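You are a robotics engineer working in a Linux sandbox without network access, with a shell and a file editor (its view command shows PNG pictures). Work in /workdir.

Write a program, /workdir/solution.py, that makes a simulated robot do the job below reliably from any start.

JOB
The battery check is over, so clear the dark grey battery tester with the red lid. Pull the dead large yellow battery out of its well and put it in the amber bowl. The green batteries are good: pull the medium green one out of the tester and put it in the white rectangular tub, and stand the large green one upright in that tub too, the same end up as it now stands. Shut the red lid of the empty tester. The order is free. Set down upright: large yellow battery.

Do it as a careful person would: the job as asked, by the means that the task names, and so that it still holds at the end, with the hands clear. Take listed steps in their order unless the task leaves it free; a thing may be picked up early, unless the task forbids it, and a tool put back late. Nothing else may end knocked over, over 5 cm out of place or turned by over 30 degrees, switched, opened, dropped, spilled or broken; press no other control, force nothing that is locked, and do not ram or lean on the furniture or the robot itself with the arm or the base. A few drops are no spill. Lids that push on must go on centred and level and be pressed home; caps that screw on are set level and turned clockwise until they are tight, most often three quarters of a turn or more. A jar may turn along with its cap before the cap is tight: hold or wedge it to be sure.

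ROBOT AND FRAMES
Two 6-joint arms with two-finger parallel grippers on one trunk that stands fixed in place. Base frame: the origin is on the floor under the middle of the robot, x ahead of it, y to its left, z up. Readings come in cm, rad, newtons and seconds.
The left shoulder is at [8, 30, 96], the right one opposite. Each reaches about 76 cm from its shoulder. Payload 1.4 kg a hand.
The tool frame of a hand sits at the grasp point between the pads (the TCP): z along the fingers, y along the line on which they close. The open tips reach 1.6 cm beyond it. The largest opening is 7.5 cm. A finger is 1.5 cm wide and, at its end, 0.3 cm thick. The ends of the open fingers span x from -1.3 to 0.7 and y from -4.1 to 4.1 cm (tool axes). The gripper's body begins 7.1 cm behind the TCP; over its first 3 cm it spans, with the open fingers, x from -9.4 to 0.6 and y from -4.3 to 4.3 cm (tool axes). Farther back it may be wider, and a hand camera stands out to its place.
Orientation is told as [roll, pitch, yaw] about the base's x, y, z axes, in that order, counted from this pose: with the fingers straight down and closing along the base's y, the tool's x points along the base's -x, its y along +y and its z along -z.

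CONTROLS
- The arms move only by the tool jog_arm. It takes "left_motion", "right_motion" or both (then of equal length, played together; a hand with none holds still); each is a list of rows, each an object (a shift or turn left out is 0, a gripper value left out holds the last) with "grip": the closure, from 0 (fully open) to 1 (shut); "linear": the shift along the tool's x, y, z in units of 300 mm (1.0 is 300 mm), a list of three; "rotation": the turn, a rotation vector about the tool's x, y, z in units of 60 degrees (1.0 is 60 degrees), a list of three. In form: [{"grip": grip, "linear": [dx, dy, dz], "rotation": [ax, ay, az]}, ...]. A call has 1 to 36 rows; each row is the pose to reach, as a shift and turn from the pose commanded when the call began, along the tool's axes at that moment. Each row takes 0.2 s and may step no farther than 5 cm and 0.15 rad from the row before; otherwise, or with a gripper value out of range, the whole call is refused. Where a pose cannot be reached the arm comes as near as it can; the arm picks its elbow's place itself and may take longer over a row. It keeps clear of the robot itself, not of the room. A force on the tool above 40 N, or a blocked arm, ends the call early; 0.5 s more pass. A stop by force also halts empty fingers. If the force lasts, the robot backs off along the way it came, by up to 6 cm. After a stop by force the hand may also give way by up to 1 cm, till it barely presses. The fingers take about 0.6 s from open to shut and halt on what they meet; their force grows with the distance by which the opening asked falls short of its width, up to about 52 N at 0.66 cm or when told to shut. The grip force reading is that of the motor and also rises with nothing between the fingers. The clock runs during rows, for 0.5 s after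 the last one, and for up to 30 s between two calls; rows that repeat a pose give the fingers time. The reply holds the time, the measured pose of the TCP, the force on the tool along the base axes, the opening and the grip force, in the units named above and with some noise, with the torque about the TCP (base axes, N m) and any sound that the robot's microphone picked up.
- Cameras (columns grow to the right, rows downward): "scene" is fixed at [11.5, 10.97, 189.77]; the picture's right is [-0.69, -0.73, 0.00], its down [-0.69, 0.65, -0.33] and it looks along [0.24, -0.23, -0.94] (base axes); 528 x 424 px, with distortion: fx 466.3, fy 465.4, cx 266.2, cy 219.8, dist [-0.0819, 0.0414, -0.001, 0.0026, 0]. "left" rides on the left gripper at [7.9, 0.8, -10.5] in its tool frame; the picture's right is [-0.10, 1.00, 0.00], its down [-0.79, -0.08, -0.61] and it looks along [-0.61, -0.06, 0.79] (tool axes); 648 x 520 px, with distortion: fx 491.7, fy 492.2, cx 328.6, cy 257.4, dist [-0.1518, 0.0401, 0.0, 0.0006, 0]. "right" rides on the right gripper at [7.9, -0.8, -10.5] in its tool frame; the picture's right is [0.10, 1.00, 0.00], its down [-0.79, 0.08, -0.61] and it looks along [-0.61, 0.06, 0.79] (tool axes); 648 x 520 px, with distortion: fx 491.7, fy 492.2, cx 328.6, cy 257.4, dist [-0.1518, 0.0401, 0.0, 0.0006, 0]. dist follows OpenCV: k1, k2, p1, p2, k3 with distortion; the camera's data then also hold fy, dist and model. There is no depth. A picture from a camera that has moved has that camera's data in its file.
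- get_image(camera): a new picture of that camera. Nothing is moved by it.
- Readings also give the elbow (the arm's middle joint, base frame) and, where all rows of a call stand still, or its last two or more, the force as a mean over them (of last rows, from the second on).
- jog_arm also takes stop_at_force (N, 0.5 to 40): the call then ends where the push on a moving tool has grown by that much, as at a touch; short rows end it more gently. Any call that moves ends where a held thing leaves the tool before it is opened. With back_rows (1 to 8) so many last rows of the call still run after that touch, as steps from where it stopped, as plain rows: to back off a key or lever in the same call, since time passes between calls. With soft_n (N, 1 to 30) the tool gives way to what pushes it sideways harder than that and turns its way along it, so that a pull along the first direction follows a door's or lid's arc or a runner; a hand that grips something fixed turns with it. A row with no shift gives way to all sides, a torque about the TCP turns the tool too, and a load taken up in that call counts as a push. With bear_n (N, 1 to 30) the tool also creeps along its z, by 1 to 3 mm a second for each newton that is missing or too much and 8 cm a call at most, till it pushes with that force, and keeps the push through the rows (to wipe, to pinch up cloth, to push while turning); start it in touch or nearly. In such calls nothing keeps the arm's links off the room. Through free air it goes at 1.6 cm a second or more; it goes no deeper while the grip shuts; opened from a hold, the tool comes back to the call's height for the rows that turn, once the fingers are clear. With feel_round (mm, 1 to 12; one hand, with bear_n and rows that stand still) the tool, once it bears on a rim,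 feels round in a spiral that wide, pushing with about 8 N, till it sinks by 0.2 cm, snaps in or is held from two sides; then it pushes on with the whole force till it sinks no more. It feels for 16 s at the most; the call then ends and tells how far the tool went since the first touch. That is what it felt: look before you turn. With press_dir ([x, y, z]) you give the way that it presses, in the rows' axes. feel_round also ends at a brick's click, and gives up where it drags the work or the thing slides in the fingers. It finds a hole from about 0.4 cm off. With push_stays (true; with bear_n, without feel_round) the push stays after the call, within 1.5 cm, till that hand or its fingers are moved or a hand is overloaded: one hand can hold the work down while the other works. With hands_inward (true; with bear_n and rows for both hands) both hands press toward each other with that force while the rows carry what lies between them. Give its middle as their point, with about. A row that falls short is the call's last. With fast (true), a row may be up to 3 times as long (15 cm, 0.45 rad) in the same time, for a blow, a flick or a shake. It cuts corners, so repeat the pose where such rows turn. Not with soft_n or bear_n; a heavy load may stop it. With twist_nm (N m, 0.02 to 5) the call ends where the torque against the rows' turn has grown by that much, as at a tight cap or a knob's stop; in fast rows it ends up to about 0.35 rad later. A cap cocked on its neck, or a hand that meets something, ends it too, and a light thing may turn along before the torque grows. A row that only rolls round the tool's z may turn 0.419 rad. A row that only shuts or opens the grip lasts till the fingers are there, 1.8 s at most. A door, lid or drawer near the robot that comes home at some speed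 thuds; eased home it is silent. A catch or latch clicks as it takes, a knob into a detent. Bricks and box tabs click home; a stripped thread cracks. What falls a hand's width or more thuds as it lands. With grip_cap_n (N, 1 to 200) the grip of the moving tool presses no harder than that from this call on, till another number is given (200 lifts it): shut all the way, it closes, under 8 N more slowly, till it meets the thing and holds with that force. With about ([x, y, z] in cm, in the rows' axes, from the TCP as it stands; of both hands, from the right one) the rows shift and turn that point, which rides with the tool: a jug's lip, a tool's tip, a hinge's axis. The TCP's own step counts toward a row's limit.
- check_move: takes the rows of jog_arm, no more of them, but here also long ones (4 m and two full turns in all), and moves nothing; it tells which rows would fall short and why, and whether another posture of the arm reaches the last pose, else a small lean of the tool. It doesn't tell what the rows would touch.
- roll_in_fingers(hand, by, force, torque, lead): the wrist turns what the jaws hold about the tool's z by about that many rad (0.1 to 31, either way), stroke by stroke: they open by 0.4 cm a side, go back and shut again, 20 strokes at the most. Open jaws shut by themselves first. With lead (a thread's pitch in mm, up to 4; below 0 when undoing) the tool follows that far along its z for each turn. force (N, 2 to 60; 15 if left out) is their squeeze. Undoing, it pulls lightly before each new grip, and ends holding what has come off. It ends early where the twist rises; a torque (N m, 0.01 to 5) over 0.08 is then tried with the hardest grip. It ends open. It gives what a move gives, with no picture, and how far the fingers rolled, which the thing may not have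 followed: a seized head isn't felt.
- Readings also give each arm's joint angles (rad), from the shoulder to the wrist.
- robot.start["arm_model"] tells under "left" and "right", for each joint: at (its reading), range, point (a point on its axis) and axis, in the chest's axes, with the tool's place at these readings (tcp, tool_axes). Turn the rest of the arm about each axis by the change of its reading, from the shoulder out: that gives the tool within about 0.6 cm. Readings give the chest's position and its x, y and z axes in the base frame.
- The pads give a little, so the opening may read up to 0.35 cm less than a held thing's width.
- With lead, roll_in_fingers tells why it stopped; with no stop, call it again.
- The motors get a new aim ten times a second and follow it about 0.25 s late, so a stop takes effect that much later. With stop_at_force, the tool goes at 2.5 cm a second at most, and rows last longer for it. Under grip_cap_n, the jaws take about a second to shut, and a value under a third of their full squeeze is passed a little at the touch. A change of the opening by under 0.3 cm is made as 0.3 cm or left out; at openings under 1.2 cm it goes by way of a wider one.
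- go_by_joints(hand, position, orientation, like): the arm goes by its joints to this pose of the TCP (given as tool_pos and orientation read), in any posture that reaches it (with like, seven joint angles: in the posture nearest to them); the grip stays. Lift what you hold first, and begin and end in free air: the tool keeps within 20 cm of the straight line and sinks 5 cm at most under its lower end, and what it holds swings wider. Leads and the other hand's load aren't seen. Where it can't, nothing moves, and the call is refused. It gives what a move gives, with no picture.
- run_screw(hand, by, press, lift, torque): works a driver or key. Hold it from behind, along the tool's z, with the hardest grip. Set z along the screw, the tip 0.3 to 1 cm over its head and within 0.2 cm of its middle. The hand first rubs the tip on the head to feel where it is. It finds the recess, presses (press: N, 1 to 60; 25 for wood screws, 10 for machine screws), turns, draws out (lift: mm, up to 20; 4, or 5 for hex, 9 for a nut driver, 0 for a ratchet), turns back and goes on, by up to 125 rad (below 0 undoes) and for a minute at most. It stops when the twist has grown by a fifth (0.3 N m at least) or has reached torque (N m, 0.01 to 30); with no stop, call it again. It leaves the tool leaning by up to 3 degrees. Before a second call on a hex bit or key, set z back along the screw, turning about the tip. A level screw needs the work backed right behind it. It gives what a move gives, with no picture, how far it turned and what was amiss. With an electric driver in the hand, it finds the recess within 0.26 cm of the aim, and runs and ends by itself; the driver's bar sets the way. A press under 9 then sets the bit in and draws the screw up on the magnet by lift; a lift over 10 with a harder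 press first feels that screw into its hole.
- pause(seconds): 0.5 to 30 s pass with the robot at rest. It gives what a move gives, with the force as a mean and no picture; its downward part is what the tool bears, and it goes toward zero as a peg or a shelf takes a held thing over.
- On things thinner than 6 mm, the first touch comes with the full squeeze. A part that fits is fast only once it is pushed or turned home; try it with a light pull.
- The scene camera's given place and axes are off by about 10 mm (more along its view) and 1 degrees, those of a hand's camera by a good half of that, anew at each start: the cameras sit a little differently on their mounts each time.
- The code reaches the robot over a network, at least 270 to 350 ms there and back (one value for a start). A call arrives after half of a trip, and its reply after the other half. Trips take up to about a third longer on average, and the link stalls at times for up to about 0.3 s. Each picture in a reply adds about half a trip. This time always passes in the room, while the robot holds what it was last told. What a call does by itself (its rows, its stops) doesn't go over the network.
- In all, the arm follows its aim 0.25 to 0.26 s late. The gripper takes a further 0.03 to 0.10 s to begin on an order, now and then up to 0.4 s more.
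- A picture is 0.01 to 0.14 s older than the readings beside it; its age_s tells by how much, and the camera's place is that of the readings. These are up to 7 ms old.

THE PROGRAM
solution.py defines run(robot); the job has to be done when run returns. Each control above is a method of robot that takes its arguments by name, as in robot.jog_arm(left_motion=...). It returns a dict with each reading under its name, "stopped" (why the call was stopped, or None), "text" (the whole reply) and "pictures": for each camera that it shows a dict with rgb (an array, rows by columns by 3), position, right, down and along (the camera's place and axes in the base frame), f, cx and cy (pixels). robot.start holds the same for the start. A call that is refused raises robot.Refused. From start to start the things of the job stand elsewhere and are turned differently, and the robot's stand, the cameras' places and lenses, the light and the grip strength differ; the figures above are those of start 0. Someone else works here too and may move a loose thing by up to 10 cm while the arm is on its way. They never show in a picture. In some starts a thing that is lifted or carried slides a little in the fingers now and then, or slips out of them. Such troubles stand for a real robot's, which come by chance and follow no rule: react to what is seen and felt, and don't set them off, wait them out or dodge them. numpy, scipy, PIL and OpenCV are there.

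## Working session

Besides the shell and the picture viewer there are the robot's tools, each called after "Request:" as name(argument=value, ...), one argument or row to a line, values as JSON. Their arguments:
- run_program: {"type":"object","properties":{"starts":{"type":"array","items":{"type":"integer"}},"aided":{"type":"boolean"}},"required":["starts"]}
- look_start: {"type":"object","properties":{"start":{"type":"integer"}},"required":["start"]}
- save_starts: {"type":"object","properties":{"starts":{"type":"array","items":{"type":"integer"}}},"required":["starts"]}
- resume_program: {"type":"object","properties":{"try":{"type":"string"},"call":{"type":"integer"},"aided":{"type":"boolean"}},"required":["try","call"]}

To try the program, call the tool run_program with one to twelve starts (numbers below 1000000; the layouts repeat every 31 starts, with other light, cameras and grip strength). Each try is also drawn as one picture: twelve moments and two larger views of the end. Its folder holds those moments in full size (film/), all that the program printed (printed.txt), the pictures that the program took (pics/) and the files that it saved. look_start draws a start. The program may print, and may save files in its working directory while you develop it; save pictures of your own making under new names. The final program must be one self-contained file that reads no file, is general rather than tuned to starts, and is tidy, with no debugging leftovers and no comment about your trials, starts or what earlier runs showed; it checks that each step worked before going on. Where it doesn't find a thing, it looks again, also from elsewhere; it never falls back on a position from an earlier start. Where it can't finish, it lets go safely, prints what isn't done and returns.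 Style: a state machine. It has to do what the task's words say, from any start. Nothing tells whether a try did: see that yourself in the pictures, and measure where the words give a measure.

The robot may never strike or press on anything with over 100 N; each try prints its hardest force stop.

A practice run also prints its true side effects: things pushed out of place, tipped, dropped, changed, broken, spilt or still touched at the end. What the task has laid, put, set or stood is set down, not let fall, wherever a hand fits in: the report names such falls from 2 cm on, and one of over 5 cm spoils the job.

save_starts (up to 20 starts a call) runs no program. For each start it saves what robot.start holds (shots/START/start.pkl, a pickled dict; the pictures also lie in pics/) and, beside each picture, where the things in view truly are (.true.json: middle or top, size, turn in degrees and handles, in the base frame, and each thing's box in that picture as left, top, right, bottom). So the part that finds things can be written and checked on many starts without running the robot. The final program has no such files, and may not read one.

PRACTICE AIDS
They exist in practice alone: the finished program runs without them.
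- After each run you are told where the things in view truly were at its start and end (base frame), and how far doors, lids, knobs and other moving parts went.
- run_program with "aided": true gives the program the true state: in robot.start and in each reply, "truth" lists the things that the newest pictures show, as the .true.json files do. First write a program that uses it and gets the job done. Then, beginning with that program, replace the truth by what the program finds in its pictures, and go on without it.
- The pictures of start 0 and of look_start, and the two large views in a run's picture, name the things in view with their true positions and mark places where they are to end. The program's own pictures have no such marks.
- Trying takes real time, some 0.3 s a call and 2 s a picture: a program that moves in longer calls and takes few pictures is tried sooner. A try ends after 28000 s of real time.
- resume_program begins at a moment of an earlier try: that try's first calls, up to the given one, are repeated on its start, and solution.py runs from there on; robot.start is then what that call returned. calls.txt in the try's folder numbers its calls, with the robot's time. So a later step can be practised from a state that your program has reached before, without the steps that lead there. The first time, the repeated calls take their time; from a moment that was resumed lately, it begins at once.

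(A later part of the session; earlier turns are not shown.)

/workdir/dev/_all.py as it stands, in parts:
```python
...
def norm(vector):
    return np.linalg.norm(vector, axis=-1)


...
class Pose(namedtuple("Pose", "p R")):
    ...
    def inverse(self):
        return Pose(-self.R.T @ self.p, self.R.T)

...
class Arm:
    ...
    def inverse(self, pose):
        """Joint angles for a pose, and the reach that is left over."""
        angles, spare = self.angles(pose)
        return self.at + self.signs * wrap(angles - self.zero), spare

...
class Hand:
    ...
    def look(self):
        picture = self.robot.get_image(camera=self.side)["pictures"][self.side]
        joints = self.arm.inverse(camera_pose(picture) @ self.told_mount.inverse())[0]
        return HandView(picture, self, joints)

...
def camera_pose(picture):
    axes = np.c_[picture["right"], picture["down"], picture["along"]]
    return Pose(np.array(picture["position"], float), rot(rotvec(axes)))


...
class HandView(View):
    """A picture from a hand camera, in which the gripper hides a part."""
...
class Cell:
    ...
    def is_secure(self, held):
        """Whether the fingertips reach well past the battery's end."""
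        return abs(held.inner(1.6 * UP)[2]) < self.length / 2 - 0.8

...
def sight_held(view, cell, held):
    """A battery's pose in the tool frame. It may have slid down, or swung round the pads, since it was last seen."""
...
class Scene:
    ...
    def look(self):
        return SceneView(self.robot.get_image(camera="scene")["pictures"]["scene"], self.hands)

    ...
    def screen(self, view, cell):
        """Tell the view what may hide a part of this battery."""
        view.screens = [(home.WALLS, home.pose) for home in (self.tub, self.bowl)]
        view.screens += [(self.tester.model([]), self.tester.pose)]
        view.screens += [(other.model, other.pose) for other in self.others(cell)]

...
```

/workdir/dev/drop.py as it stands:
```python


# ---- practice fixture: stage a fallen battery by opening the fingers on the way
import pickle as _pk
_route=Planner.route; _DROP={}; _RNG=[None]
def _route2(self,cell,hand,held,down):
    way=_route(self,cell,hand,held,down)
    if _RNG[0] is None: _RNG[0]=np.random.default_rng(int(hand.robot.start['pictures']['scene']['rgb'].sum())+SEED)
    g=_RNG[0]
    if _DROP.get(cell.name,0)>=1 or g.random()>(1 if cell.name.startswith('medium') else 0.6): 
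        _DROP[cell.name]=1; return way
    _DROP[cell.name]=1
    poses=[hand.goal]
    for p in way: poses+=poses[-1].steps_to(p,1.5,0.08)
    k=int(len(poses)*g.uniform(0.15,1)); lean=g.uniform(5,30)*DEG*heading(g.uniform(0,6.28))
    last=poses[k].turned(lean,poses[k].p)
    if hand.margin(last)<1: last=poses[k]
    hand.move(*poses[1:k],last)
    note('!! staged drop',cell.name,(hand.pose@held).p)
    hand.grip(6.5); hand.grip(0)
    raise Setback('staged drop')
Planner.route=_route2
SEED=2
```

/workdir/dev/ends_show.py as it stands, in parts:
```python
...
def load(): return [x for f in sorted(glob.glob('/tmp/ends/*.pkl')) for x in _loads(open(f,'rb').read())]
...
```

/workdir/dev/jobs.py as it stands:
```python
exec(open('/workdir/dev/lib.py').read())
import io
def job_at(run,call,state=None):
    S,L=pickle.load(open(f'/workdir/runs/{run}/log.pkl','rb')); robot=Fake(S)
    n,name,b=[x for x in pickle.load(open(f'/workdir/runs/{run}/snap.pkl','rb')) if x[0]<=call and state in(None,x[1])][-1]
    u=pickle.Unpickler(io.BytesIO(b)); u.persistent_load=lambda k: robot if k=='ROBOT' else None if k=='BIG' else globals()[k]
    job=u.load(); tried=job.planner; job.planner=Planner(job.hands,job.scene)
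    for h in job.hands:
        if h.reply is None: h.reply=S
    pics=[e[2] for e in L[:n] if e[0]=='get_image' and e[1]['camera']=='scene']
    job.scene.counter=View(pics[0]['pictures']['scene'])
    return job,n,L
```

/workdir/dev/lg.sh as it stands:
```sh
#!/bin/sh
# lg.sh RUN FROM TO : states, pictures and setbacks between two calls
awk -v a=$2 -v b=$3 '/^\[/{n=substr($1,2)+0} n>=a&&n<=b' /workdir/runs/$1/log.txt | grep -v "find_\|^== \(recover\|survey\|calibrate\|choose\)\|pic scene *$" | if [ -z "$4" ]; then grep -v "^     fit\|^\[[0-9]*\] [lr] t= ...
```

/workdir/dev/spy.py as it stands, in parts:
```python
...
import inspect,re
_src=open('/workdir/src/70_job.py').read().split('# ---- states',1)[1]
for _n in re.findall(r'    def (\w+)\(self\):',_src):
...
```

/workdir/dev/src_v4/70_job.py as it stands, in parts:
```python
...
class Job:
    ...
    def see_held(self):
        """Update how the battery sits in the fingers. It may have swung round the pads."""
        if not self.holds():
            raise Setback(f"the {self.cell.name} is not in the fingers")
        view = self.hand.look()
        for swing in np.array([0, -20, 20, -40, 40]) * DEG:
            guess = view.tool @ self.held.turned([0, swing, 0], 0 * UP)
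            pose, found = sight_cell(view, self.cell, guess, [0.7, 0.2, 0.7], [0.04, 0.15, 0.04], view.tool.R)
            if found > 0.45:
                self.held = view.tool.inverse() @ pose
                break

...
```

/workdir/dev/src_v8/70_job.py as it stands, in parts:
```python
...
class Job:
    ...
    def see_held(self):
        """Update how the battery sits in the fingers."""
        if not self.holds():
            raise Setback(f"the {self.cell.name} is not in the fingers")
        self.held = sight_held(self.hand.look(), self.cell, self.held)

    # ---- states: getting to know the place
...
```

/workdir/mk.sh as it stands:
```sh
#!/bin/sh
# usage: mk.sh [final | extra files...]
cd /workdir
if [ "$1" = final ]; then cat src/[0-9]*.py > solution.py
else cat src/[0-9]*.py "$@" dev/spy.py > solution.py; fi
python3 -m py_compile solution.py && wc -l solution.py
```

View /workdir/v/a.png

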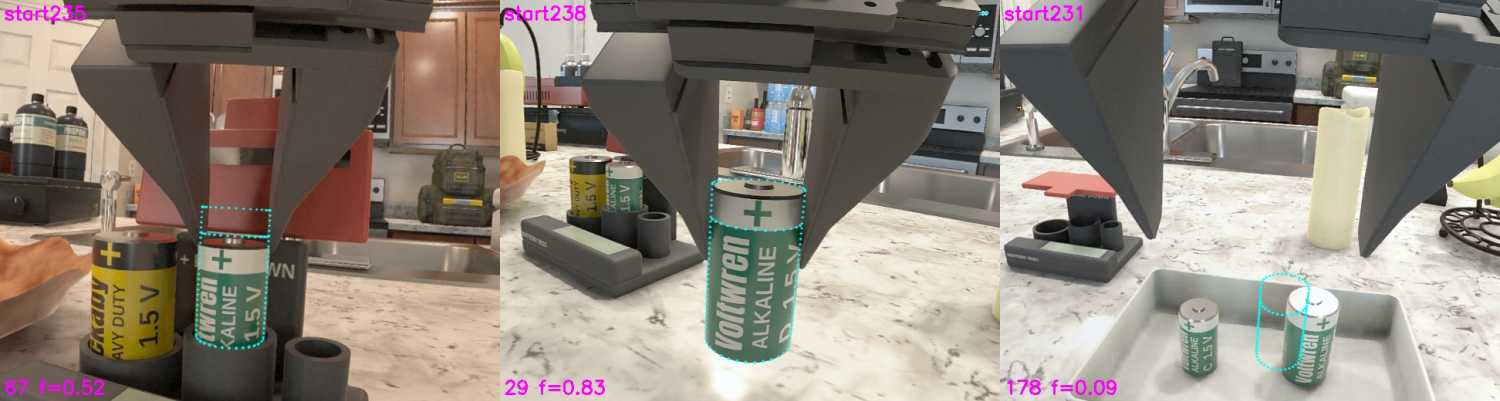

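```bash
cd /workdir && sed -n '/^class View/,$p' src/30_vision.py | sed -n '1,140p'; cat dev/lib.py | head -60
```

```text
class View:
    """A picture with its camera's pose and a map for each colour that is looked for."""

    def __init__(self, picture, camera=None, blur=0.6):
        self.picture, self.camera = picture, camera or camera_pose(picture)
        self.focal = np.array([picture["f"], picture.get("fy", picture["f"])])
        self.centre = np.array([picture["cx"], picture["cy"]])
        self.dist = np.array(picture.get("dist", np.zeros(5)), float)
        self.image = image = cv2.GaussianBlur(picture["rgb"].astype(np.float32), (0, 0), blur)
        self.hidden, self.screens = np.zeros(image.shape[:2], bool), []
        r, g, b = np.moveaxis(image / (image.max(2, keepdims=True) + 12), 2, 0)
        light, cast = np.log(image.mean(2) + 8) / 1.2, max(np.median(g - r), -0.06)
        self.maps = {
            "red": ramp(r - g - 0.6 * np.abs(g - b), 0.1, 0.36),
            "orange": ramp(r - b, 0.3, 0.5) * ramp(r - g, 0.1, 0.2) * ramp(g - b, 0.03, 0.1),
            "yellow": ramp(np.minimum(r, g) - b - 0.8 * np.maximum(np.abs(r - g) - 0.2, 0), 0.15, 0.5),
            "green": ramp(g - r - cast - 1.5 * np.maximum(b - g, 0), 0.08, 0.3),
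            "pale": light,
            "dark": -light,
            "bare": light,
        }

    def label_view(self, colour, distance):
        """This view with a map for labels that far away, in which their print is filled in."""
        size = 2 * int(0.4 * self.focal[0] / distance) + 1
        disc = cv2.getStructuringElement(cv2.MORPH_ELLIPSE, (size, size))
        tint = self.image @ np.float32(LABEL_TINTS[colour]) / (cv2.GaussianBlur(self.image.max(2), (0, 0), 10) + 12)
        view = copy(self)
        view.maps = {**self.maps, colour: 0.55 * np.tanh(cv2.morphologyEx(tint, cv2.MORPH_CLOSE, disc) / 0.45)}
        return view

    def project(self, points):
        local = self.camera.inner(points)
        depth = np.maximum(local[..., 2], 0.1)
        x, y = local[..., 0] / depth, local[..., 1] / depth
        k1, k2, p1, p2, k3 = self.dist
        r2 = np.minimum(x * x + y * y, 1.5)
        gain = 1 + r2 * (k1 + r2 * (k2 + r2 * k3))
        return self.centre + self.focal * np.stack([x * (gain + 2 * p1 * y) + p2 * (r2 + 2 * x * x),
                                                    y * (gain + 2 * p2 * x) + p1 * (r2 + 2 * y * y)], -1)

    def on_plane(self, pixel, height):
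        """The point at that height which the pixel shows, or None if it looks over the plane."""
        flat = ((np.array(pixel, float) - self.centre) / self.focal).reshape(1, 1, 2)
        ray = self.camera.R @ np.r_[cv2.undistortPoints(flat, np.eye(3), self.dist).ravel(), 1]
        length = (height - self.camera.p[2]) / (ray[2] or 1e-9)
        return self.camera.p + length * ray if 0 < length < 200 else None

    def shows(self, pixels):
        size = np.array(self.hidden.shape[::-1])
        column, row = np.moveaxis(np.clip(pixels, 0, size - 1).astype(int), -1, 0)
        return ((pixels > 2) & (pixels < size - 3)).all(-1) & ~self.hidden[row, column]

    def screened(self, points):
        """Which of these points lie behind one of the things listed as screens."""
        behind = np.zeros(len(points), bool)
        for model, pose in self.screens:
            eye = pose.inner(self.camera.p)
            for part in model.parts:
                length = part.hit(eye, pose.inner(points) - eye)
                behind |= (length > 0) & (length < 1)
        return behind

    def sees(self, points):
        return self.shows(self.project(points)) & ~self.screened(points)


class HandView(View):
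    """A picture from a hand camera, in which the gripper hides a part."""

    def __init__(self, picture, hand, joints):
        super().__init__(picture, blur=0.9)
        self.hand, self.joints, self.width = hand, joints, hand.width
        self.place()

    def place(self):
        """Set the camera's pose and the gripper's mask from the hand's present calibration."""
        self.tool = self.hand.true(self.joints)
        self.camera = self.tool @ self.hand.mount
        mask = np.zeros(self.hidden.shape, np.uint8)
        for corners in Fingers(self.width).faces():
            rim = np.vstack([np.linspace(a, b, 6) for a, b in zip(corners, np.roll(corners, -1, 0))])
            cv2.fillPoly(mask, [self.project(self.tool.outer(rim)).astype(np.int32)], 1)
        self.hidden = cv2.dilate(mask, np.ones((7, 7), np.uint8)) > 0


# ---------------------------------------------------------------- shapes

class Box:
    def __init__(self, colour, low, high, pose=ORIGIN):
        self.colour, self.ends, self.pose = colour, np.array([low, high], float), pose

    def hit(self, eye, rays):
        rays = rays @ self.pose.R
        along = (self.ends - self.pose.inner(eye))[:, None] / np.where(np.abs(rays) < 1e-9, 1e-9, rays)
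        enter, leave = along.min(0).max(1), along.max(0).min(1)
        return np.where(enter <= leave, enter, np.inf)

    def edges(self, eye):
        points, ways = [], []
        for axis, way in enumerate(np.eye(3)):
            low, high = self.ends[:, axis]
            steps = np.linspace(low, high, max(2, int((high - low) / 0.4) + 1))[1:-1]
            for picks in ((0, 0), (0, 1), (1, 0), (1, 1)):
                corner = self.ends[np.roll((0,) + picks, axis), range(3)] * (1 - way)
                points.append(corner + steps[:, None] * way)
                ways.append(np.tile(way, (len(steps), 1)))
        return self.pose.outer(np.vstack(points)), np.vstack(ways) @ self.pose.R.T


class Cylinder:
    def __init__(self, colour, radius, low, high, centre=(0, 0)):
        self.colour, self.radius, self.ends, self.centre = colour, radius, (low, high), np.r_[centre, 0.0]

    def hit(self, eye, rays):
        eye = eye - self.centre
        a, b = (rays[:, :2] ** 2).sum(1) + 1e-12, rays[:, :2] @ eye[:2]
        square = b * b - a * (eye[:2] @ eye[:2] - self.radius ** 2)
        half = np.sqrt(np.maximum(square, 0))
        caps = (np.array(self.ends) - eye[2])[:, None] / np.where(np.abs(rays[:, 2]) < 1e-9, 1e-9, rays[:, 2])
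        enter, leave = np.maximum((-b - half) / a, caps.min(0)), np.minimum((half - b) / a, caps.max(0))
        return np.where((square > 0) & (enter <= leave), enter, np.inf)

    def edges(self, eye):
        eye = eye - self.centre
        graze = np.arccos(min(1, self.radius / (norm(eye[:2]) + 1e-9)))
        heights = np.linspace(*self.ends, max(4, int((self.ends[1] - self.ends[0]) / 0.2) + 2))[1:-1]
        angles = bearing(eye) + np.linspace(0, 2 * np.pi, 32, endpoint=False)
        ring = np.c_[np.cos(angles), np.sin(angles), 0 * angles]
        points = [self.radius * heading(bearing(eye) + turn) + heights[:, None] * UP for turn in (-graze, graze)]
        points += [self.radius * ring + end * UP for end in self.ends]
        ways = [np.tile(UP, (2 * len(heights), 1))] + [np.cross(UP, ring)] * 2
        return np.vstack(points) + self.centre, np.vstack(ways)


class Model:
    """Coloured solids. Where two colours meet in a view, the first of them in COLOURS marks the edge.

    A bare part may be lighter or darker than what lies behind it; a plain one only hides things.
    """
import glob,pickle,sys,os,json,time
src=''.join(open(f).read() for f in sorted(glob.glob('/workdir/src/[0-8]*.py')))
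exec(compile(src,'/workdir/dev/_all.py','exec')); open('/workdir/dev/_all.py','w').write(src)
np.set_printoptions(precision=2,suppress=True,linewidth=200)
class Fake:
    class Refused(Exception): pass
    def __init__(s,st): s.start=pickle.load(open(f'/workdir/shots/{st%31}/start.pkl','rb')) if isinstance(st,int) else st
def mosaic(ims,cols,out='/workdir/v/a.png',scale=1):
    ims=list(ims); h=max(i.shape[0] for i in ims); w=max(i.shape[1] for i in ims)
    ims=[np.pad(i,((0,h-i.shape[0]),(0,w-i.shape[1]),(0,0))) for i in ims]
    while len(ims)%cols: ims.append(ims[0]*0)
    M=np.vstack([np.hstack(ims[i:i+cols]) for i in range(0,len(ims),cols)])
    if scale!=1: M=cv2.resize(M,None,fx=scale,fy=scale,interpolation=cv2.INTER_AREA if scale<1 else cv2.INTER_CUBIC)
    cv2.imwrite(out,M[...,::-1])
def overlay(view,items,txt='',gamma=0.7):
    im=(255*(view.picture['rgb']/255.)**gamma).astype(np.uint8)
    for model,pose in items:
        for u in trace(view,model,pose)[1]:
            if np.abs(u).max()<3000: cv2.circle(im,tuple((u*16).astype(int)),16,(0,255,255),-1,cv2.LINE_AA,4)
    if isinstance(view,HandView): im=np.ascontiguousarray(im[::-1,::-1])
    cv2.putText(im,txt,(5,im.shape[0]-10),0,0.7,(255,0,255),2)
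    return im
def load_pic(path):
    d=json.load(open(path+'.json')); d['rgb']=cv2.imread(path+'.png')[...,::-1].copy(); return d
```

```bash
cd /workdir && cat > dev/t15.py <<'EOF'
exec(open('/workdir/dev/jobs.py').read())
import sys
from multiprocessing import Pool
def one(run):
    out=[]
    snaps=pickle.load(open(f'/workdir/runs/{run}/snap.pkl','rb'))
    for k,(n,name,_) in enumerate(snaps):
        if name!='lift': continue
        job,n,L=job_at(run,n,'lift'); end=snaps[k+1][0]
        pics=[i for i in range(n,end) if L[i][0]=='get_image']
        if not pics: continue
        i=pics[0]; h=job.hand; h.reply=L[i-1][2]; pic=L[i][2]['pictures'][h.side]; c=job.cell
        joints=h.arm.inverse(camera_pose(pic)@h.told_mount.inverse())[0]
        v=HandView(pic,h,joints); a=sight_held(v,c,job.held); job.scene.screen(v,c); b=sight_held(v,c,job.held)
        T=[t for t in L[i][2].get('truth') or [] if 'batter' in t['name'] and t['name'].endswith('y')]
        t=min(T,key=lambda t:norm(np.array(t['centre'])-(v.tool@b).p),default=None)
        tz=t['centre'][2] if t else np.nan
        out.append((run,i+1,c.name[:12],c.in_well,round((v.tool@a).p[2]-tz,2),round((v.tool@b).p[2]-tz,2),round(norm(a.p-b.p),2),c.is_secure(a),c.is_secure(b)))
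    return out
if __name__=='__main__':
    runs=sorted(d.split('/')[-1] for r in sys.argv[1:] for d in glob.glob(f'/workdir/runs/{r}_start*'))
    R=sum(Pool(2).map(one,runs),[])
    print(len(R),'median',np.nanmedian([r[4] for r in R]),np.nanmedian([r[5] for r in R]))
    for r in R:
        if r[6]>0.15 or abs(r[5])>0.8: print(*r)
EOF
OMP_NUM_THREADS=1 python3 dev/t15.py 073 074 075 066 064
```

```text
180 median 0.12 0.12
073_start186 122 medium green False 0.86 0.86 0.0 True True
073_start201 127 large green  False 0.44 0.27 1.26 True True
074_start218 73 large green  False 3.16 3.16 0.0 True True
075_start235 67 medium green True 1.43 0.28 1.15 True False
```

```bash
cd /workdir && python3 - <<'EOF'
import sys; sys.path.insert(0,'/workdir/dev'); from ed import sub
sub('70_job.py','''        self.held = sight_held(self.hand.look(), self.cell, self.held)
''','''        view = self.hand.look()
        self.scene.screen(view, self.cell)
        self.held = sight_held(view, self.cell, self.held)
''')
EOF
cat dev/res.py; echo "075_start235 65 lift" > dev/resume.txt; ./mk.sh dev/res.py; head -3 runs/075_start235/calls.txt; sed -n 63,68p runs/075_start235/calls.txt | cut -c1-120
```

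```text
def run(robot):
    best=None
    for line in open('/workdir/dev/resume.txt'):
        d,call,*state=line.split(); call=int(call)
        t=[float(l.split()[1]) for l in open(f'/workdir/runs/{d}/calls.txt') if l.split()[0]==str(call)][0]
        gap=abs(t-robot.start['clock'])
        if best is None or gap<best[0]: best=(gap,state[2] if len(state)>2 else d,int(state[1]) if len(state)>1 else call,state[0] if state else None,state[3] if len(state)>3 else None)
    assert best[0]<1.5,best
    job,name=restore(best[1],best[2],robot,best[3])
    note('resumed',best,name)
    if best[4]:
        name=best[4]
        for h in job.hands: h.resync()
    if name=='pull_lid' and best[1]<'020': name='check_lid'
    def first():
        del job.survey; return getattr(job,name)
    job.survey=first; job.run()
2224 solution.py
1 2.2 s jog_arm
2 4.4 s jog_arm
3 8.0 s jog_arm
63 115.0 s get_image
64 117.8 s jog_arm
65 119.5 s jog_arm
66 121.8 s jog_arm
67 122.2 s get_image
68 123.5 s get_image
```

Request:
resume_program(
  try="075_start235",
  call=65,
  aided=true,
)

```text
start 235: the program ran to its end; ended at 373 s after 133 calls; force stops 0; side effects: none; picture: runs/076_start235/film.png
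truly, at the start (base frame, cm): large battery middle [57.0, 8.4, 95.6], turned -90.0 degrees; amber bowl middle [57.1, 23.2, 93.6], turned -3.0 degrees; medium battery middle [57.0, 4.2, 96.2], turned -90.0 degrees; battery tub middle [42.8, -17.9, 93.4], turned -86.0 degrees; large battery middle [45.4, 2.7, 94.4], turned -80.0 degrees; battery tester lid middle [60.4, 5.0, 101.3], turned to 100.0 degrees (shut 0.0, open 100.0); headlamp head middle [51.0, -63.9, 95.0], turned to 0.0 degrees (shut 0.0, open 60.0); headlamp switch middle [51.7, -64.0, 98.2], slid to -0.0 (shut 0.0, open 0.2); battery tester middle [56.2, 5.0, 95.0], turned -90.0 degrees; led candle middle [64.1, 42.4, 99.4], turned 10.0 degrees; headlamp middle [55.4, -64.4, 95.8], turned -96.0 degrees; led candle middle [65.6, -22.7, 99.3], turned 60.0 degrees; bunch of bananas middle [67.8, -47.6, 107.7], turned -90.0 degrees; banana stand middle [70.2, -45.8, 106.5], turned -90.0 degrees; headlamp band middle [59.0, -70.7, 93.1], its own corners [[53.3, -68.0, 91.5], [54.1, -60.4, 91.5], [54.1, -60.4, 94.7], [53.3, -68.0, 94.7]], 18% lying open
truly, at the end (base frame, cm): large battery middle [57.7, 21.7, 95.0], turned -94.0 degrees; amber bowl middle [57.1, 23.2, 93.6], turned -3.0 degrees; medium battery middle [44.0, -22.3, 94.3], turned -105.0 degrees; battery tub middle [42.8, -17.9, 93.4], turned -86.0 degrees; large battery middle [43.9, -12.8, 94.8], turned -94.0 degrees; battery tester lid middle [57.7, 5.5, 99.2], turned to -0.0 degrees (shut 0.0, open 100.0); headlamp switch middle [51.7, -64.0, 98.2], slid to -0.0 (shut 0.0, open 0.2); headlamp head middle [51.0, -63.9, 95.0], turned to 0.0 degrees (shut 0.0, open 60.0); headlamp middle [55.4, -64.4, 95.8], turned -96.0 degrees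; led candle middle [64.1, 42.4, 99.4], turned 10.0 degrees; tub lid middle [40.4, 80.3, 101.6], turned -88.0 degrees; bunch of bananas middle [67.8, -47.6, 107.7], turned -90.0 degrees; petroleum jelly tub middle [40.4, 80.3, 96.1], turned -88.0 degrees; led candle middle [64.4, -63.5, 100.6], turned 110.0 degrees
truly, parts that move: battery tester lid turns from 0 (shut) to 100 (open) degrees: 100 at the start, -0 to 100 on the way, -0 at the end; headlamp head turns from 0 (shut) to 60 (open) degrees: 0 at the start, 0 to 0 on the way, 0 at the end; headlamp switch slides from 0 (shut) to 2 (open) mm: -0 at the start, -0 to -0 on the way, -0 at the end; tap lever turns from 0 (shut) to 35 (open) degrees: 0 at the start, 0 to 0 on the way, 0 at the end; soap pump head slides from 0 (shut) to 14 (open) mm: -0 at the start, -0 to -0 on the way, -0 at the end; two-way radio seven key slides from 0 (shut) to 1 (open) mm: -0 at the start, -0 to -0 on the way, -0 at the end; two-way radio four key slides from 0 (shut) to 1 (open) mm: -0 at the start, -0 to -0 on the way, -0 at the end; two-way radio one key slides from 0 (shut) to 1 (open) mm: -0 at the start, -0 to -0 on the way, -0 at the end
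lift: the medium green battery has slid in the fingers
lift: the medium green battery has slid in the fingers
The job is done.
```

```bash
cd /workdir && dev/lg.sh 076_start235 0 50 all | grep -v "^\[[0-9]*\] [lr] t=.* n=1 " | cut -c1-170 | head -70
```

```text
resumed (0.0, '075_start235', 65, 'lift', None) lift
== lift medium green 
[1] r t=122 n=7 read=[ 56.44   4.93 101.43] F=[-6.2 -4.9 -4.1] w=2.37 gf=57.4  
[2] pic right bowl[57.1, 23.2, 93.6] large[43.9, -12.8, 94.8] large[57.0, 8.4, 95.6] lid[60.4, 5.0, 101.3]a100.0 medium[57.0, 4.2, 96.5] tester[56.1, 5.0, 95.0] tub[42.8,
     fit [57.93  5.18 97.76] up=[-0.14 -0.03  0.99] f=0.62 tool [1.54 0.01 1.92]
     fit [58.03  5.19 96.7 ] up=[-0.03  0.    1.  ] f=0.74 tool [ 2.32 -0.01  2.65]
== put_back medium green 
[3] r t=124 n=3 read=[ 56.61   5.04 101.2 ] F=[3.7 4.  4.6] w=2.37 gf=57.0  
[4] r t=126 n=3 read=[ 56.61   5.14 101.19] F=[3. 3. 5.] w=2.37 gf=57.3  
[5] r t=128 n=3 read=[ 56.51   5.07 100.65] F=[0.9 0.7 1.1] w=3.36 gf=0.0  
[6] r t=130 n=7 read=[ 54.89   4.8  105.29] F=[-4.6 -4.9 -4.9] w=3.36 gf=0.1  
[7] r t=132 n=4 read=[ 52.29   2.94 107.55] F=[5.2 4.4 2.2] w=7.47 gf=0.1  
[8] r t=137 n=25 read=[ 25.23 -45.48 109.43] F=[ 2.2 -0.7  3.1] w=7.47 gf=0.1  
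[9] pic scene large[57.1, 8.5, 95.6] lid[60.6, 5.1, 101.3]a100.0 medium[57.2, 4.4, 96.2]
== search medium green 
     patches [([58.12,  5.89])]
[11] l t=145 n=21 read=[ 42.68   3.56 106.91] F=[ 4.3 -3.7  4.8] w=7.5 gf=0.2  
[12] pic left tester[56.3, 5.1, 95.0]
     fit [60.47  6.71 91.14] up=[0.03 0.02 1.  ] f=0.80 
     fit [57.84  6.02 95.96] up=[0.   0.02 1.  ] f=0.70 
     end_evidence 0.56
     plan ('large yellow', ('left', 'top', 0.4))
     plan ('medium green', ('right', 'top', 1.1))
== aim large yellow top o4.0 ruNone push None left t 45 tilt 45 yaw -3 slope 0 skew 0 at [57.62 10.2  95.42] up [0. 0. 1.]
[13] l t=150 n=11 read=[ 45.2   10.19 106.42] F=[ 5.8 -5.2  4.9] w=7.5 gf=0.0  
[14] l t=152 n=4 read=[ 47.81   8.73 101.78] F=[-3.6  1.8  0.2] w=7.5 gf=0.1  
[15] pic left 
     fit [60.57  7.13 91.3 ] up=[0.02 0.01 1.  ] f=0.78 
[16] l t=155 n=4 read=[52.85  8.83 97.86] F=[-6.6  2.9 -2.2] w=3.99 gf=0.1  
== reach large yellow 
[17] l t=156 n=3 read=[53.84  8.82 97.01] F=[-4.4  1.3 -0.6] w=3.99 gf=0.0  
[18] pic left 
     fit [60.5   7.36 91.34] up=[0. 0. 1.] f=0.80 
[19] l t=159 n=7 read=[57.27  8.74 97.15] F=[-8.4  3.1 -2.9] w=3.99 gf=0.1  
== close large yellow 
[20] l t=161 n=3 read=[57.28  8.71 97.15] F=[-4.2  1.7  0.4] w=3.21 gf=57.3  
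== lift large yellow 
[21] l t=163 n=7 read=[56.91  8.87 99.17] F=[-5.6  3.3 -3.8] w=3.21 gf=56.6  
[23] pic left large[57.0, 8.5, 98.3]t1 lid[60.4, 5.2, 101.3]a100.0 medium[57.1, 4.4, 96.2] tester[56.1, 5.2, 95.0]
     fit [57.14 10.71 98.28] up=[0.01 0.01 1.  ] f=0.77 tool [1.   0.   1.29]
== carry large yellow 
     route [([ 53.19,  10.94, 102.39]), ([ 55.12,  17.6 , 102.38]), ([ 55.94,  20.41, 102.38]), ([ 57.05,  24.26, 101.17])]
[25] l t=169 n=12 read=[ 56.85  22.03 101.17] F=[-0.9 -1.4 -1.9] w=3.21 gf=57.2  
[26] pic left large[56.7, 21.8, 99.7]t1
     fit [56.71 24.31 99.65] up=[-0.02 -0.01  1.  ] f=0.72 tool [1.04 0.03 1.16]
== lower large yellow place [57.25 24.25 92.1 ] axis [-0.  0.  1.] c0.0 True held [1.04 0.03 1.16] [-0.68  0.01 -0.73]
[28] l t=172 n=3 read=[57.05 21.98 97.8 ] F=[ 2.4 -0.3  1.6] w=3.21 gf=57.3  
[33] l t=178 n=3 read=[57.44 21.98 97.44] F=[ 4.7 -0.8  0.4] w=3.21 gf=56.3  
[34] l t=180 n=3 read=[57.44 21.95 96.68] F=[ 4.7 -1.  -0.2] w=3.21 gf=57.3  
[35] l t=181 n=3 read=[57.88 21.91 96.55] F=[ 5.8 -0.4  0.9] w=3.21 gf=56.7  
[36] l t=183 n=3 read=[58.09 21.82 96.52] F=[2.5 0.1 1.7] w=3.21 gf=56.6  
== release large yellow 
[38] l t=186 n=3 read=[57.89 21.87 96.66] F=[-1.9  0.3 -2.2] w=5.01 gf=0.1  
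== verify large yellow 
[39] l t=188 n=7 read=[ 56.35  22.07 101.55] F=[ 0.2  0.5 -2.2] w=5.01 gf=0.1  
[40] l t=190 n=5 read=[ 53.19  22.64 107.15] F=[ 1.1 -0.5 -1.8] w=7.5 gf=0.2  
[41] l t=192 n=6 read=[ 47.62  22.62 107.66] F=[3.  0.2 1. ] w=7.5 gf=0.2  
[42] pic left large[57.7, 21.7, 95.0]
     fit [57.93 23.94 95.18] up=[-0.01 -0.    1.  ] f=0.69 
     end_evidence 0.77
     plan ('medium green', ('right', 'top', 1.2))
[43] l t=198 n=13 read=[ 26.24  41.41 109.14] F=[1.8 0.7 1.6] w=7.5 gf=0.1  
== aim medium green top o3.9 ruNone push None right t 52 tilt 52 yaw 15 slope 0 skew 0 at [57.53  6.55 96.16] up [0. 0. 1.]
[44] r t=204 n=27 read=[ 44.72   2.84 107.44] F=[-2.7 -3.6 -2.4] w=7.47 gf=0.0  
[45] r t=206 n=4 read=[ 46.96   4.53 103.58] F=[-6.9 -6.3 -3.9] w=7.47 gf=0.1  
[46] pic right 
     fit [60.65  7.82 91.44] up=[0.01 0.01 1.  ] f=0.36 
     fit [60.49  6.15 91.49] up=[0.03 0.01 1.  ] f=0.77 
[47] r t=208 n=4 read=[52.01  4.11 99.55] F=[1.6 2.1 2.6] w=3.96 gf=0.1  
== reach medium green 
```

```bash
cd /workdir && dev/lg.sh 076_start235 47 92 all | grep -v "^\[[0-9]*\] [lr] t=.* n=1 .*gf=0" | cut -c1-150 | grep -A6 "== \(close\|lift\|put_back\)" | head -60
```

```text
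== close medium green 
[58] r t=222 n=3 read=[56.59  5.26 98.58] F=[ 1.3  0.4 -0.1] w=2.4 gf=57.5  
== lift medium green 
[59] r t=225 n=7 read=[ 56.42   5.1  101.42] F=[-6.5 -4.8 -3.9] w=2.37 gf=57.1  
[60] pic right lid[60.3, 5.2, 101.3]a100.0 medium[56.9, 4.3, 96.4]t2 tester[56.0, 5.1, 95.0]
     fit [57.84  5.38 98.11] up=[-0.1  -0.05  0.99] f=0.43 tool [1.27 0.06 1.61]
     fit [57.92  5.41 96.58] up=[-0.04 -0.02  1.  ] f=0.66 tool [2.43 0.08 2.61]
== put_back medium green 
[61] r t=227 n=3 read=[ 56.66   5.32 101.31] F=[4.2 3.1 4.4] w=2.37 gf=56.6  
[62] r t=228 n=3 read=[ 56.72   5.35 101.32] F=[5.7 3.7 5.4] w=2.37 gf=56.5  
[63] r t=230 n=3 read=[ 56.68   5.31 101.18] F=[-0.9 -2.2  1.1] w=3.96 gf=0.1  
[64] r t=232 n=7 read=[ 54.99   5.04 105.14] F=[-1.1 -1.3 -3.5] w=3.96 gf=0.1  
[65] r t=234 n=4 read=[ 52.2    2.96 107.2 ] F=[6.9 5.3 4.3] w=7.47 gf=0.0  
[66] r t=240 n=25 read=[ 25.1  -45.51 109.25] F=[ 1.4 -3.9  3.2] w=7.47 gf=0.2  
--
== close medium green 
[82] l t=268 n=3 read=[57.29  4.78 97.27] F=[-4.8  2.2 -0.2] w=2.43 gf=57.2  
== lift medium green 
[83] l t=271 n=7 read=[57.14  4.92 99.16] F=[-1.   0.2 -3.4] w=2.43 gf=56.6  
[84] l t=272 n=1 read=[57.21  4.87 99.72] F=[-1.2 -0.3 -3.6] w=2.43 gf=57.2  
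[85] l t=273 n=1 read=[ 57.21   4.82 100.2 ] F=[ 4.5 -3.2  0. ] w=2.43 gf=56.8  
[86] pic left lid[60.4, 5.5, 101.3]a100.0 medium[57.0, 4.5, 99.0]t1 tester[56.2, 5.3, 95.0]
     fit [57.26  6.83 99.21] up=[-0.02 -0.    1.  ] f=0.79 tool [0.7  0.03 0.94]
== carry medium green 
```

```bash
cd /workdir && ./mk.sh final && awk 'length>120' solution.py; python3 -m pyflakes solution.py 2>&1 | head; grep -n -i "open(\|truth\|start [0-9]\|trial\|debug\|TODO\|imwrite\|pickle" solution.py; sed -n '1,/^class View/p' src/30_vision.py; sed -n '/^class Model/,$p' src/30_vision.py
```

```text
2090 solution.py
python3.13: No module named pyflakes
1799:        todo = [cell for cell in self.cells if not self.scene.is_done(cell) and self.tries[cell] < self.CELL_TRIES]
1800:        self.cell = next((cell for cell in todo if cell.pose is None), None)
1803:        if not todo:
1806:        loose = [cell for cell in todo if not cell.in_well]
1811:        plans = [(cell, self.planner.plan(cell, self.hand)) for cell in ([self.cell] if loose else todo)]
# ---------------------------------------------------------------- pictures

LABEL_TINTS = {"green": (-2.2, 2.2, 0.0), "yellow": (-1.2, 2.7, -1.5)}


def camera_pose(picture):
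    axes = np.c_[picture["right"], picture["down"], picture["along"]]
    return Pose(np.array(picture["position"], float), rot(rotvec(axes)))


def ramp(value, low, high):
    return np.clip((value - low) / (high - low), 0, 1)


def sample(image, pixels):
    return map_coordinates(image, [pixels[..., 1], pixels[..., 0]], order=1, mode="nearest")


class View:
class Model:
    """Coloured solids. Where two colours meet in a view, the first of them in COLOURS marks the edge.

    A bare part may be lighter or darker than what lies behind it; a plain one only hides things.
    """

    COLOURS = ("red", "yellow", "green", "pale", "dark", "bare", "plain")
    DARK, BARE, PLAIN = 4, 5, 6

    def __init__(self, parts):
        self.parts = parts
        self.ranks = np.array([self.COLOURS.index(part.colour) for part in parts])

    def cast(self, eye, points):
        """Colour rank and index of the part that each line of sight meets first; past the last if none."""
        lengths = np.array([part.hit(eye, points - eye) for part in self.parts])
        first, met = lengths.argmin(0), np.isfinite(lengths.min(0))
        return np.where(met, self.ranks[first], len(self.COLOURS)), np.where(met, first, len(self.parts))

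    def outline(self, eye):
        """Points on the edges seen from eye, the way out of their colour, and that colour's rank."""
        edges = [part.edges(eye) for part in self.parts]
        points = np.vstack([edge[0] for edge in edges])
        owner = np.repeat(range(len(edges)), [len(edge[0]) for edge in edges])
        normals = unit(np.cross(np.vstack([edge[1] for edge in edges]), points - eye))
        (a, part_a), (b, part_b) = self.cast(eye, points + 0.01 * normals), self.cast(eye, points - 0.01 * normals)
        first, second = np.minimum(a, b), np.maximum(a, b)
        keep = (a != b) & ((part_a == owner) | (part_b == owner)) & (first < self.PLAIN)
        keep &= (first != self.DARK) | (second != self.PLAIN)
        return points[keep], (normals * np.where(a < b, -1, 1)[:, None])[keep], first[keep]


class Fingers:
    """The outline of the two fingers as the hand's own camera sees it, in the tool frame."""

    CORNERS = np.array([[-5.26, 0, -5.0], [-0.66, 0, 1.57], [0.63, 0, 1.6], [0.63, 0.27, 1.6],
                        [0.66, 0.74, -1.11], [0.68, 2.55, -5.5], [0.68, 2.6, -7.5], [0.68, 0, -7.5]])
    POINTS_PER_EDGE = (16, 3, 2, 8, 10)

    def __init__(self, width):
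        self.sides = [(self.CORNERS + [0, width / 2, 0]) * [1, side, 1] for side in (-1, 1)]

    def faces(self):
        palm = np.array([[0.6, -6, -5.9], [0.6, 6, -5.9], [0.6, 6, -10], [0.6, -6, -10]])
        return self.sides + [corners[[0, 1, 2, 7]] for corners in self.sides] + [palm]

    def outline(self, eye):
        points, normals = [], []
        for side, corners in zip((-1, 1), self.sides):
            for a, b, count in zip(corners, corners[1:], self.POINTS_PER_EDGE):
                points.append(np.linspace(a, b, 2 * count + 1)[1::2])
                normals.append(side * unit(np.cross(b - a, points[-1] - eye)))
        points = np.vstack(points)
        return points, np.vstack(normals), np.full(len(points), Model.DARK)


# ---------------------------------------------------------------- fitting shapes to pictures

def trace(view, model, pose):
    """The model's outline in the picture: its points, their pixels, outward normals and colour ranks."""
    points, normals, ranks = model.outline(pose.inner(view.camera.p))
    pixels = view.project(pose.outer(points))
    return points, pixels, unit(view.project(pose.outer(points + 0.05 * normals)) - pixels), ranks


def find_edges(view, model, pose, reach):
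    """Look across the outline for the edges. Gives points, edge pixels, normals and edge strengths."""
    points, pixels, normals, ranks = trace(view, model, pose)
    seen = view.sees(pose.outer(points))
    points, pixels, normals, ranks = points[seen], pixels[seen], normals[seen], ranks[seen]
    steps = np.arange(-reach - 1, reach + 1.01, 0.5)
    profile = np.zeros((len(points), len(steps)))
    for rank in set(ranks):
        own = ranks == rank
        profile[own] = sample(view.maps[Model.COLOURS[rank]], pixels[own, None] + steps[:, None] * normals[own, None])
    fall, steps = profile[:, :-4] - profile[:, 4:], steps[2:-2]
    fall[ranks == Model.BARE] = 2 * np.abs(fall[ranks == Model.BARE])
    best = np.clip((fall * np.exp(-0.5 * (steps / reach) ** 2)).argmax(1), 1, len(steps) - 2)
    before, peak, after = (fall[range(len(best)), best + k] for k in (-1, 0, 1))
    offset = steps[best] + 0.25 * np.clip((before - after) / np.minimum(before - 2 * peak + after, -1e-9), -2, 2)
    strength = ramp(peak, 0.06, 0.25) * np.where(ranks > 2, 0.6, 1)
    return points, pixels + offset[:, None] * normals, normals, strength


def fit(sights, pose, pivot, spread, reaches=(16, 12, 8, 5, 4, 3), start=None):
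    """Move a pose until the models lie on their edges in the (view, model) sights.

    The rows of spread are the likely shifts and turns (about pivot). The search begins at
    the place of start, if given. Gives the pose and the share of the outline that was found.
    """
    def moved(amounts):
        twist = amounts @ spread
        return pose.turned(twist[3:], pivot).shifted(twist[:3])

    def gaps(amounts):
        now = moved(amounts)
        return np.concatenate([((view.project(now.outer(points)) - pixels) * normals).sum(1)
                               for (view, _), (points, pixels, normals, _) in zip(sights, edges)])

    amounts, free = np.linalg.pinv(spread[:, :3].T) @ ((start or pose).p - pose.p), np.eye(len(spread))
    for reach in reaches:
        edges = [find_edges(view, model, moved(amounts), reach) for view, model in sights]
        strength = np.concatenate([edge[3] for edge in edges])
        if len(strength) < 20:
            return pose, 0.0
        for _ in range(3):
            gap = gaps(amounts)
            slope = np.array([gaps(amounts + 1e-3 * step) - gap for step in free]) / 1e-3
            weighted = slope * strength ** 2 / ((reach / 4) ** 2 + gap ** 2)
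            amounts = amounts - np.linalg.solve(weighted @ slope.T + free, weighted @ gap + amounts)
    return moved(amounts), np.mean((np.abs(gaps(amounts)) < reaches[-1] / 2) & (strength > 0.15))


def spread_of(shifts, turns, axes=np.eye(3)):
    return np.diag(np.r_[shifts, turns]) @ np.kron(np.eye(2), axes.T)


def slide(view, model, pose, span, cell):
    """The pixel shift, within span, at which the model's outline meets most contrast, and that contrast."""
    points, pixels, normals, ranks = trace(view, model, pose)
    ranks = np.where(view.screened(pose.outer(points)), -1, ranks)
    count = int(span / cell)
    score = np.zeros((2 * count + 1,) * 2)
    for rank in set(ranks) - {-1}:
        image = cv2.GaussianBlur(view.maps[Model.COLOURS[rank]], (0, 0), 0.7 * cell)[::cell, ::cell]
        free = ~view.hidden[::cell, ::cell]
        image, free = (np.pad(layer, 2 * count + 3) for layer in (image * (0.4 if rank > 2 else 1), free))
        for pixel, normal in zip(pixels[ranks == rank] / cell + count + 3, normals[ranks == rank]):
            ends = np.round([pixel - 1.5 * normal, pixel + 1.5 * normal]).astype(int)
            if ends.min() >= 0 and (ends.max(0) + 2 * count < image.shape[::-1]).all():
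                inner, outer = (np.s_[row:row + 2 * count + 1, column:column + 2 * count + 1] for column, row in ends)
                contrast = (image[inner] - image[outer]) * (free[inner] & free[outer])
                score += np.abs(contrast) if rank == Model.BARE else contrast
    row, column = np.unravel_index(score.argmax(), score.shape)
    return (np.array([column, row]) - count) * cell, score.max() / max(len(pixels), 1)


def fit_mount(hand, views):
    """Measure where the hand's camera sits from the outline of the fingers in its pictures."""
    grid = np.stack(np.meshgrid(*[np.arange(-2, 2.01, 0.2)] * 3), -1).reshape(-1, 3)
    score, sights = -0.4 * norm(grid) ** 2, []
    for view in views:
        view, fingers = View(view.picture, hand.told_mount, blur=1.0), Fingers(view.width)
        points, _, normals, _ = trace(view, fingers, ORIGIN)
        pixels = view.project(points + grid[:, None])
        contrast = sample(view.maps["dark"], pixels - 5 * normals) - sample(view.maps["dark"], pixels + 5 * normals)
        score += np.clip(contrast, -0.2, 0.5).sum(1)
        sights.append((view, fingers))
    start = ORIGIN.shifted(grid[score.argmax()])
    tool, found = fit(sights, start, hand.told_mount.p, spread_of([0.6] * 3, [0.012] * 3), (14, 10, 6, 4, 3))
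    return tool.inverse() @ hand.told_mount, found
```

```bash
cd /workdir && cp solution.py dev/final_candidate_2.py && sed -i 's/^SEED=2/SEED=3/' dev/drop.py && ./mk.sh dev/drop.py
```

```text
2228 solution.py
```

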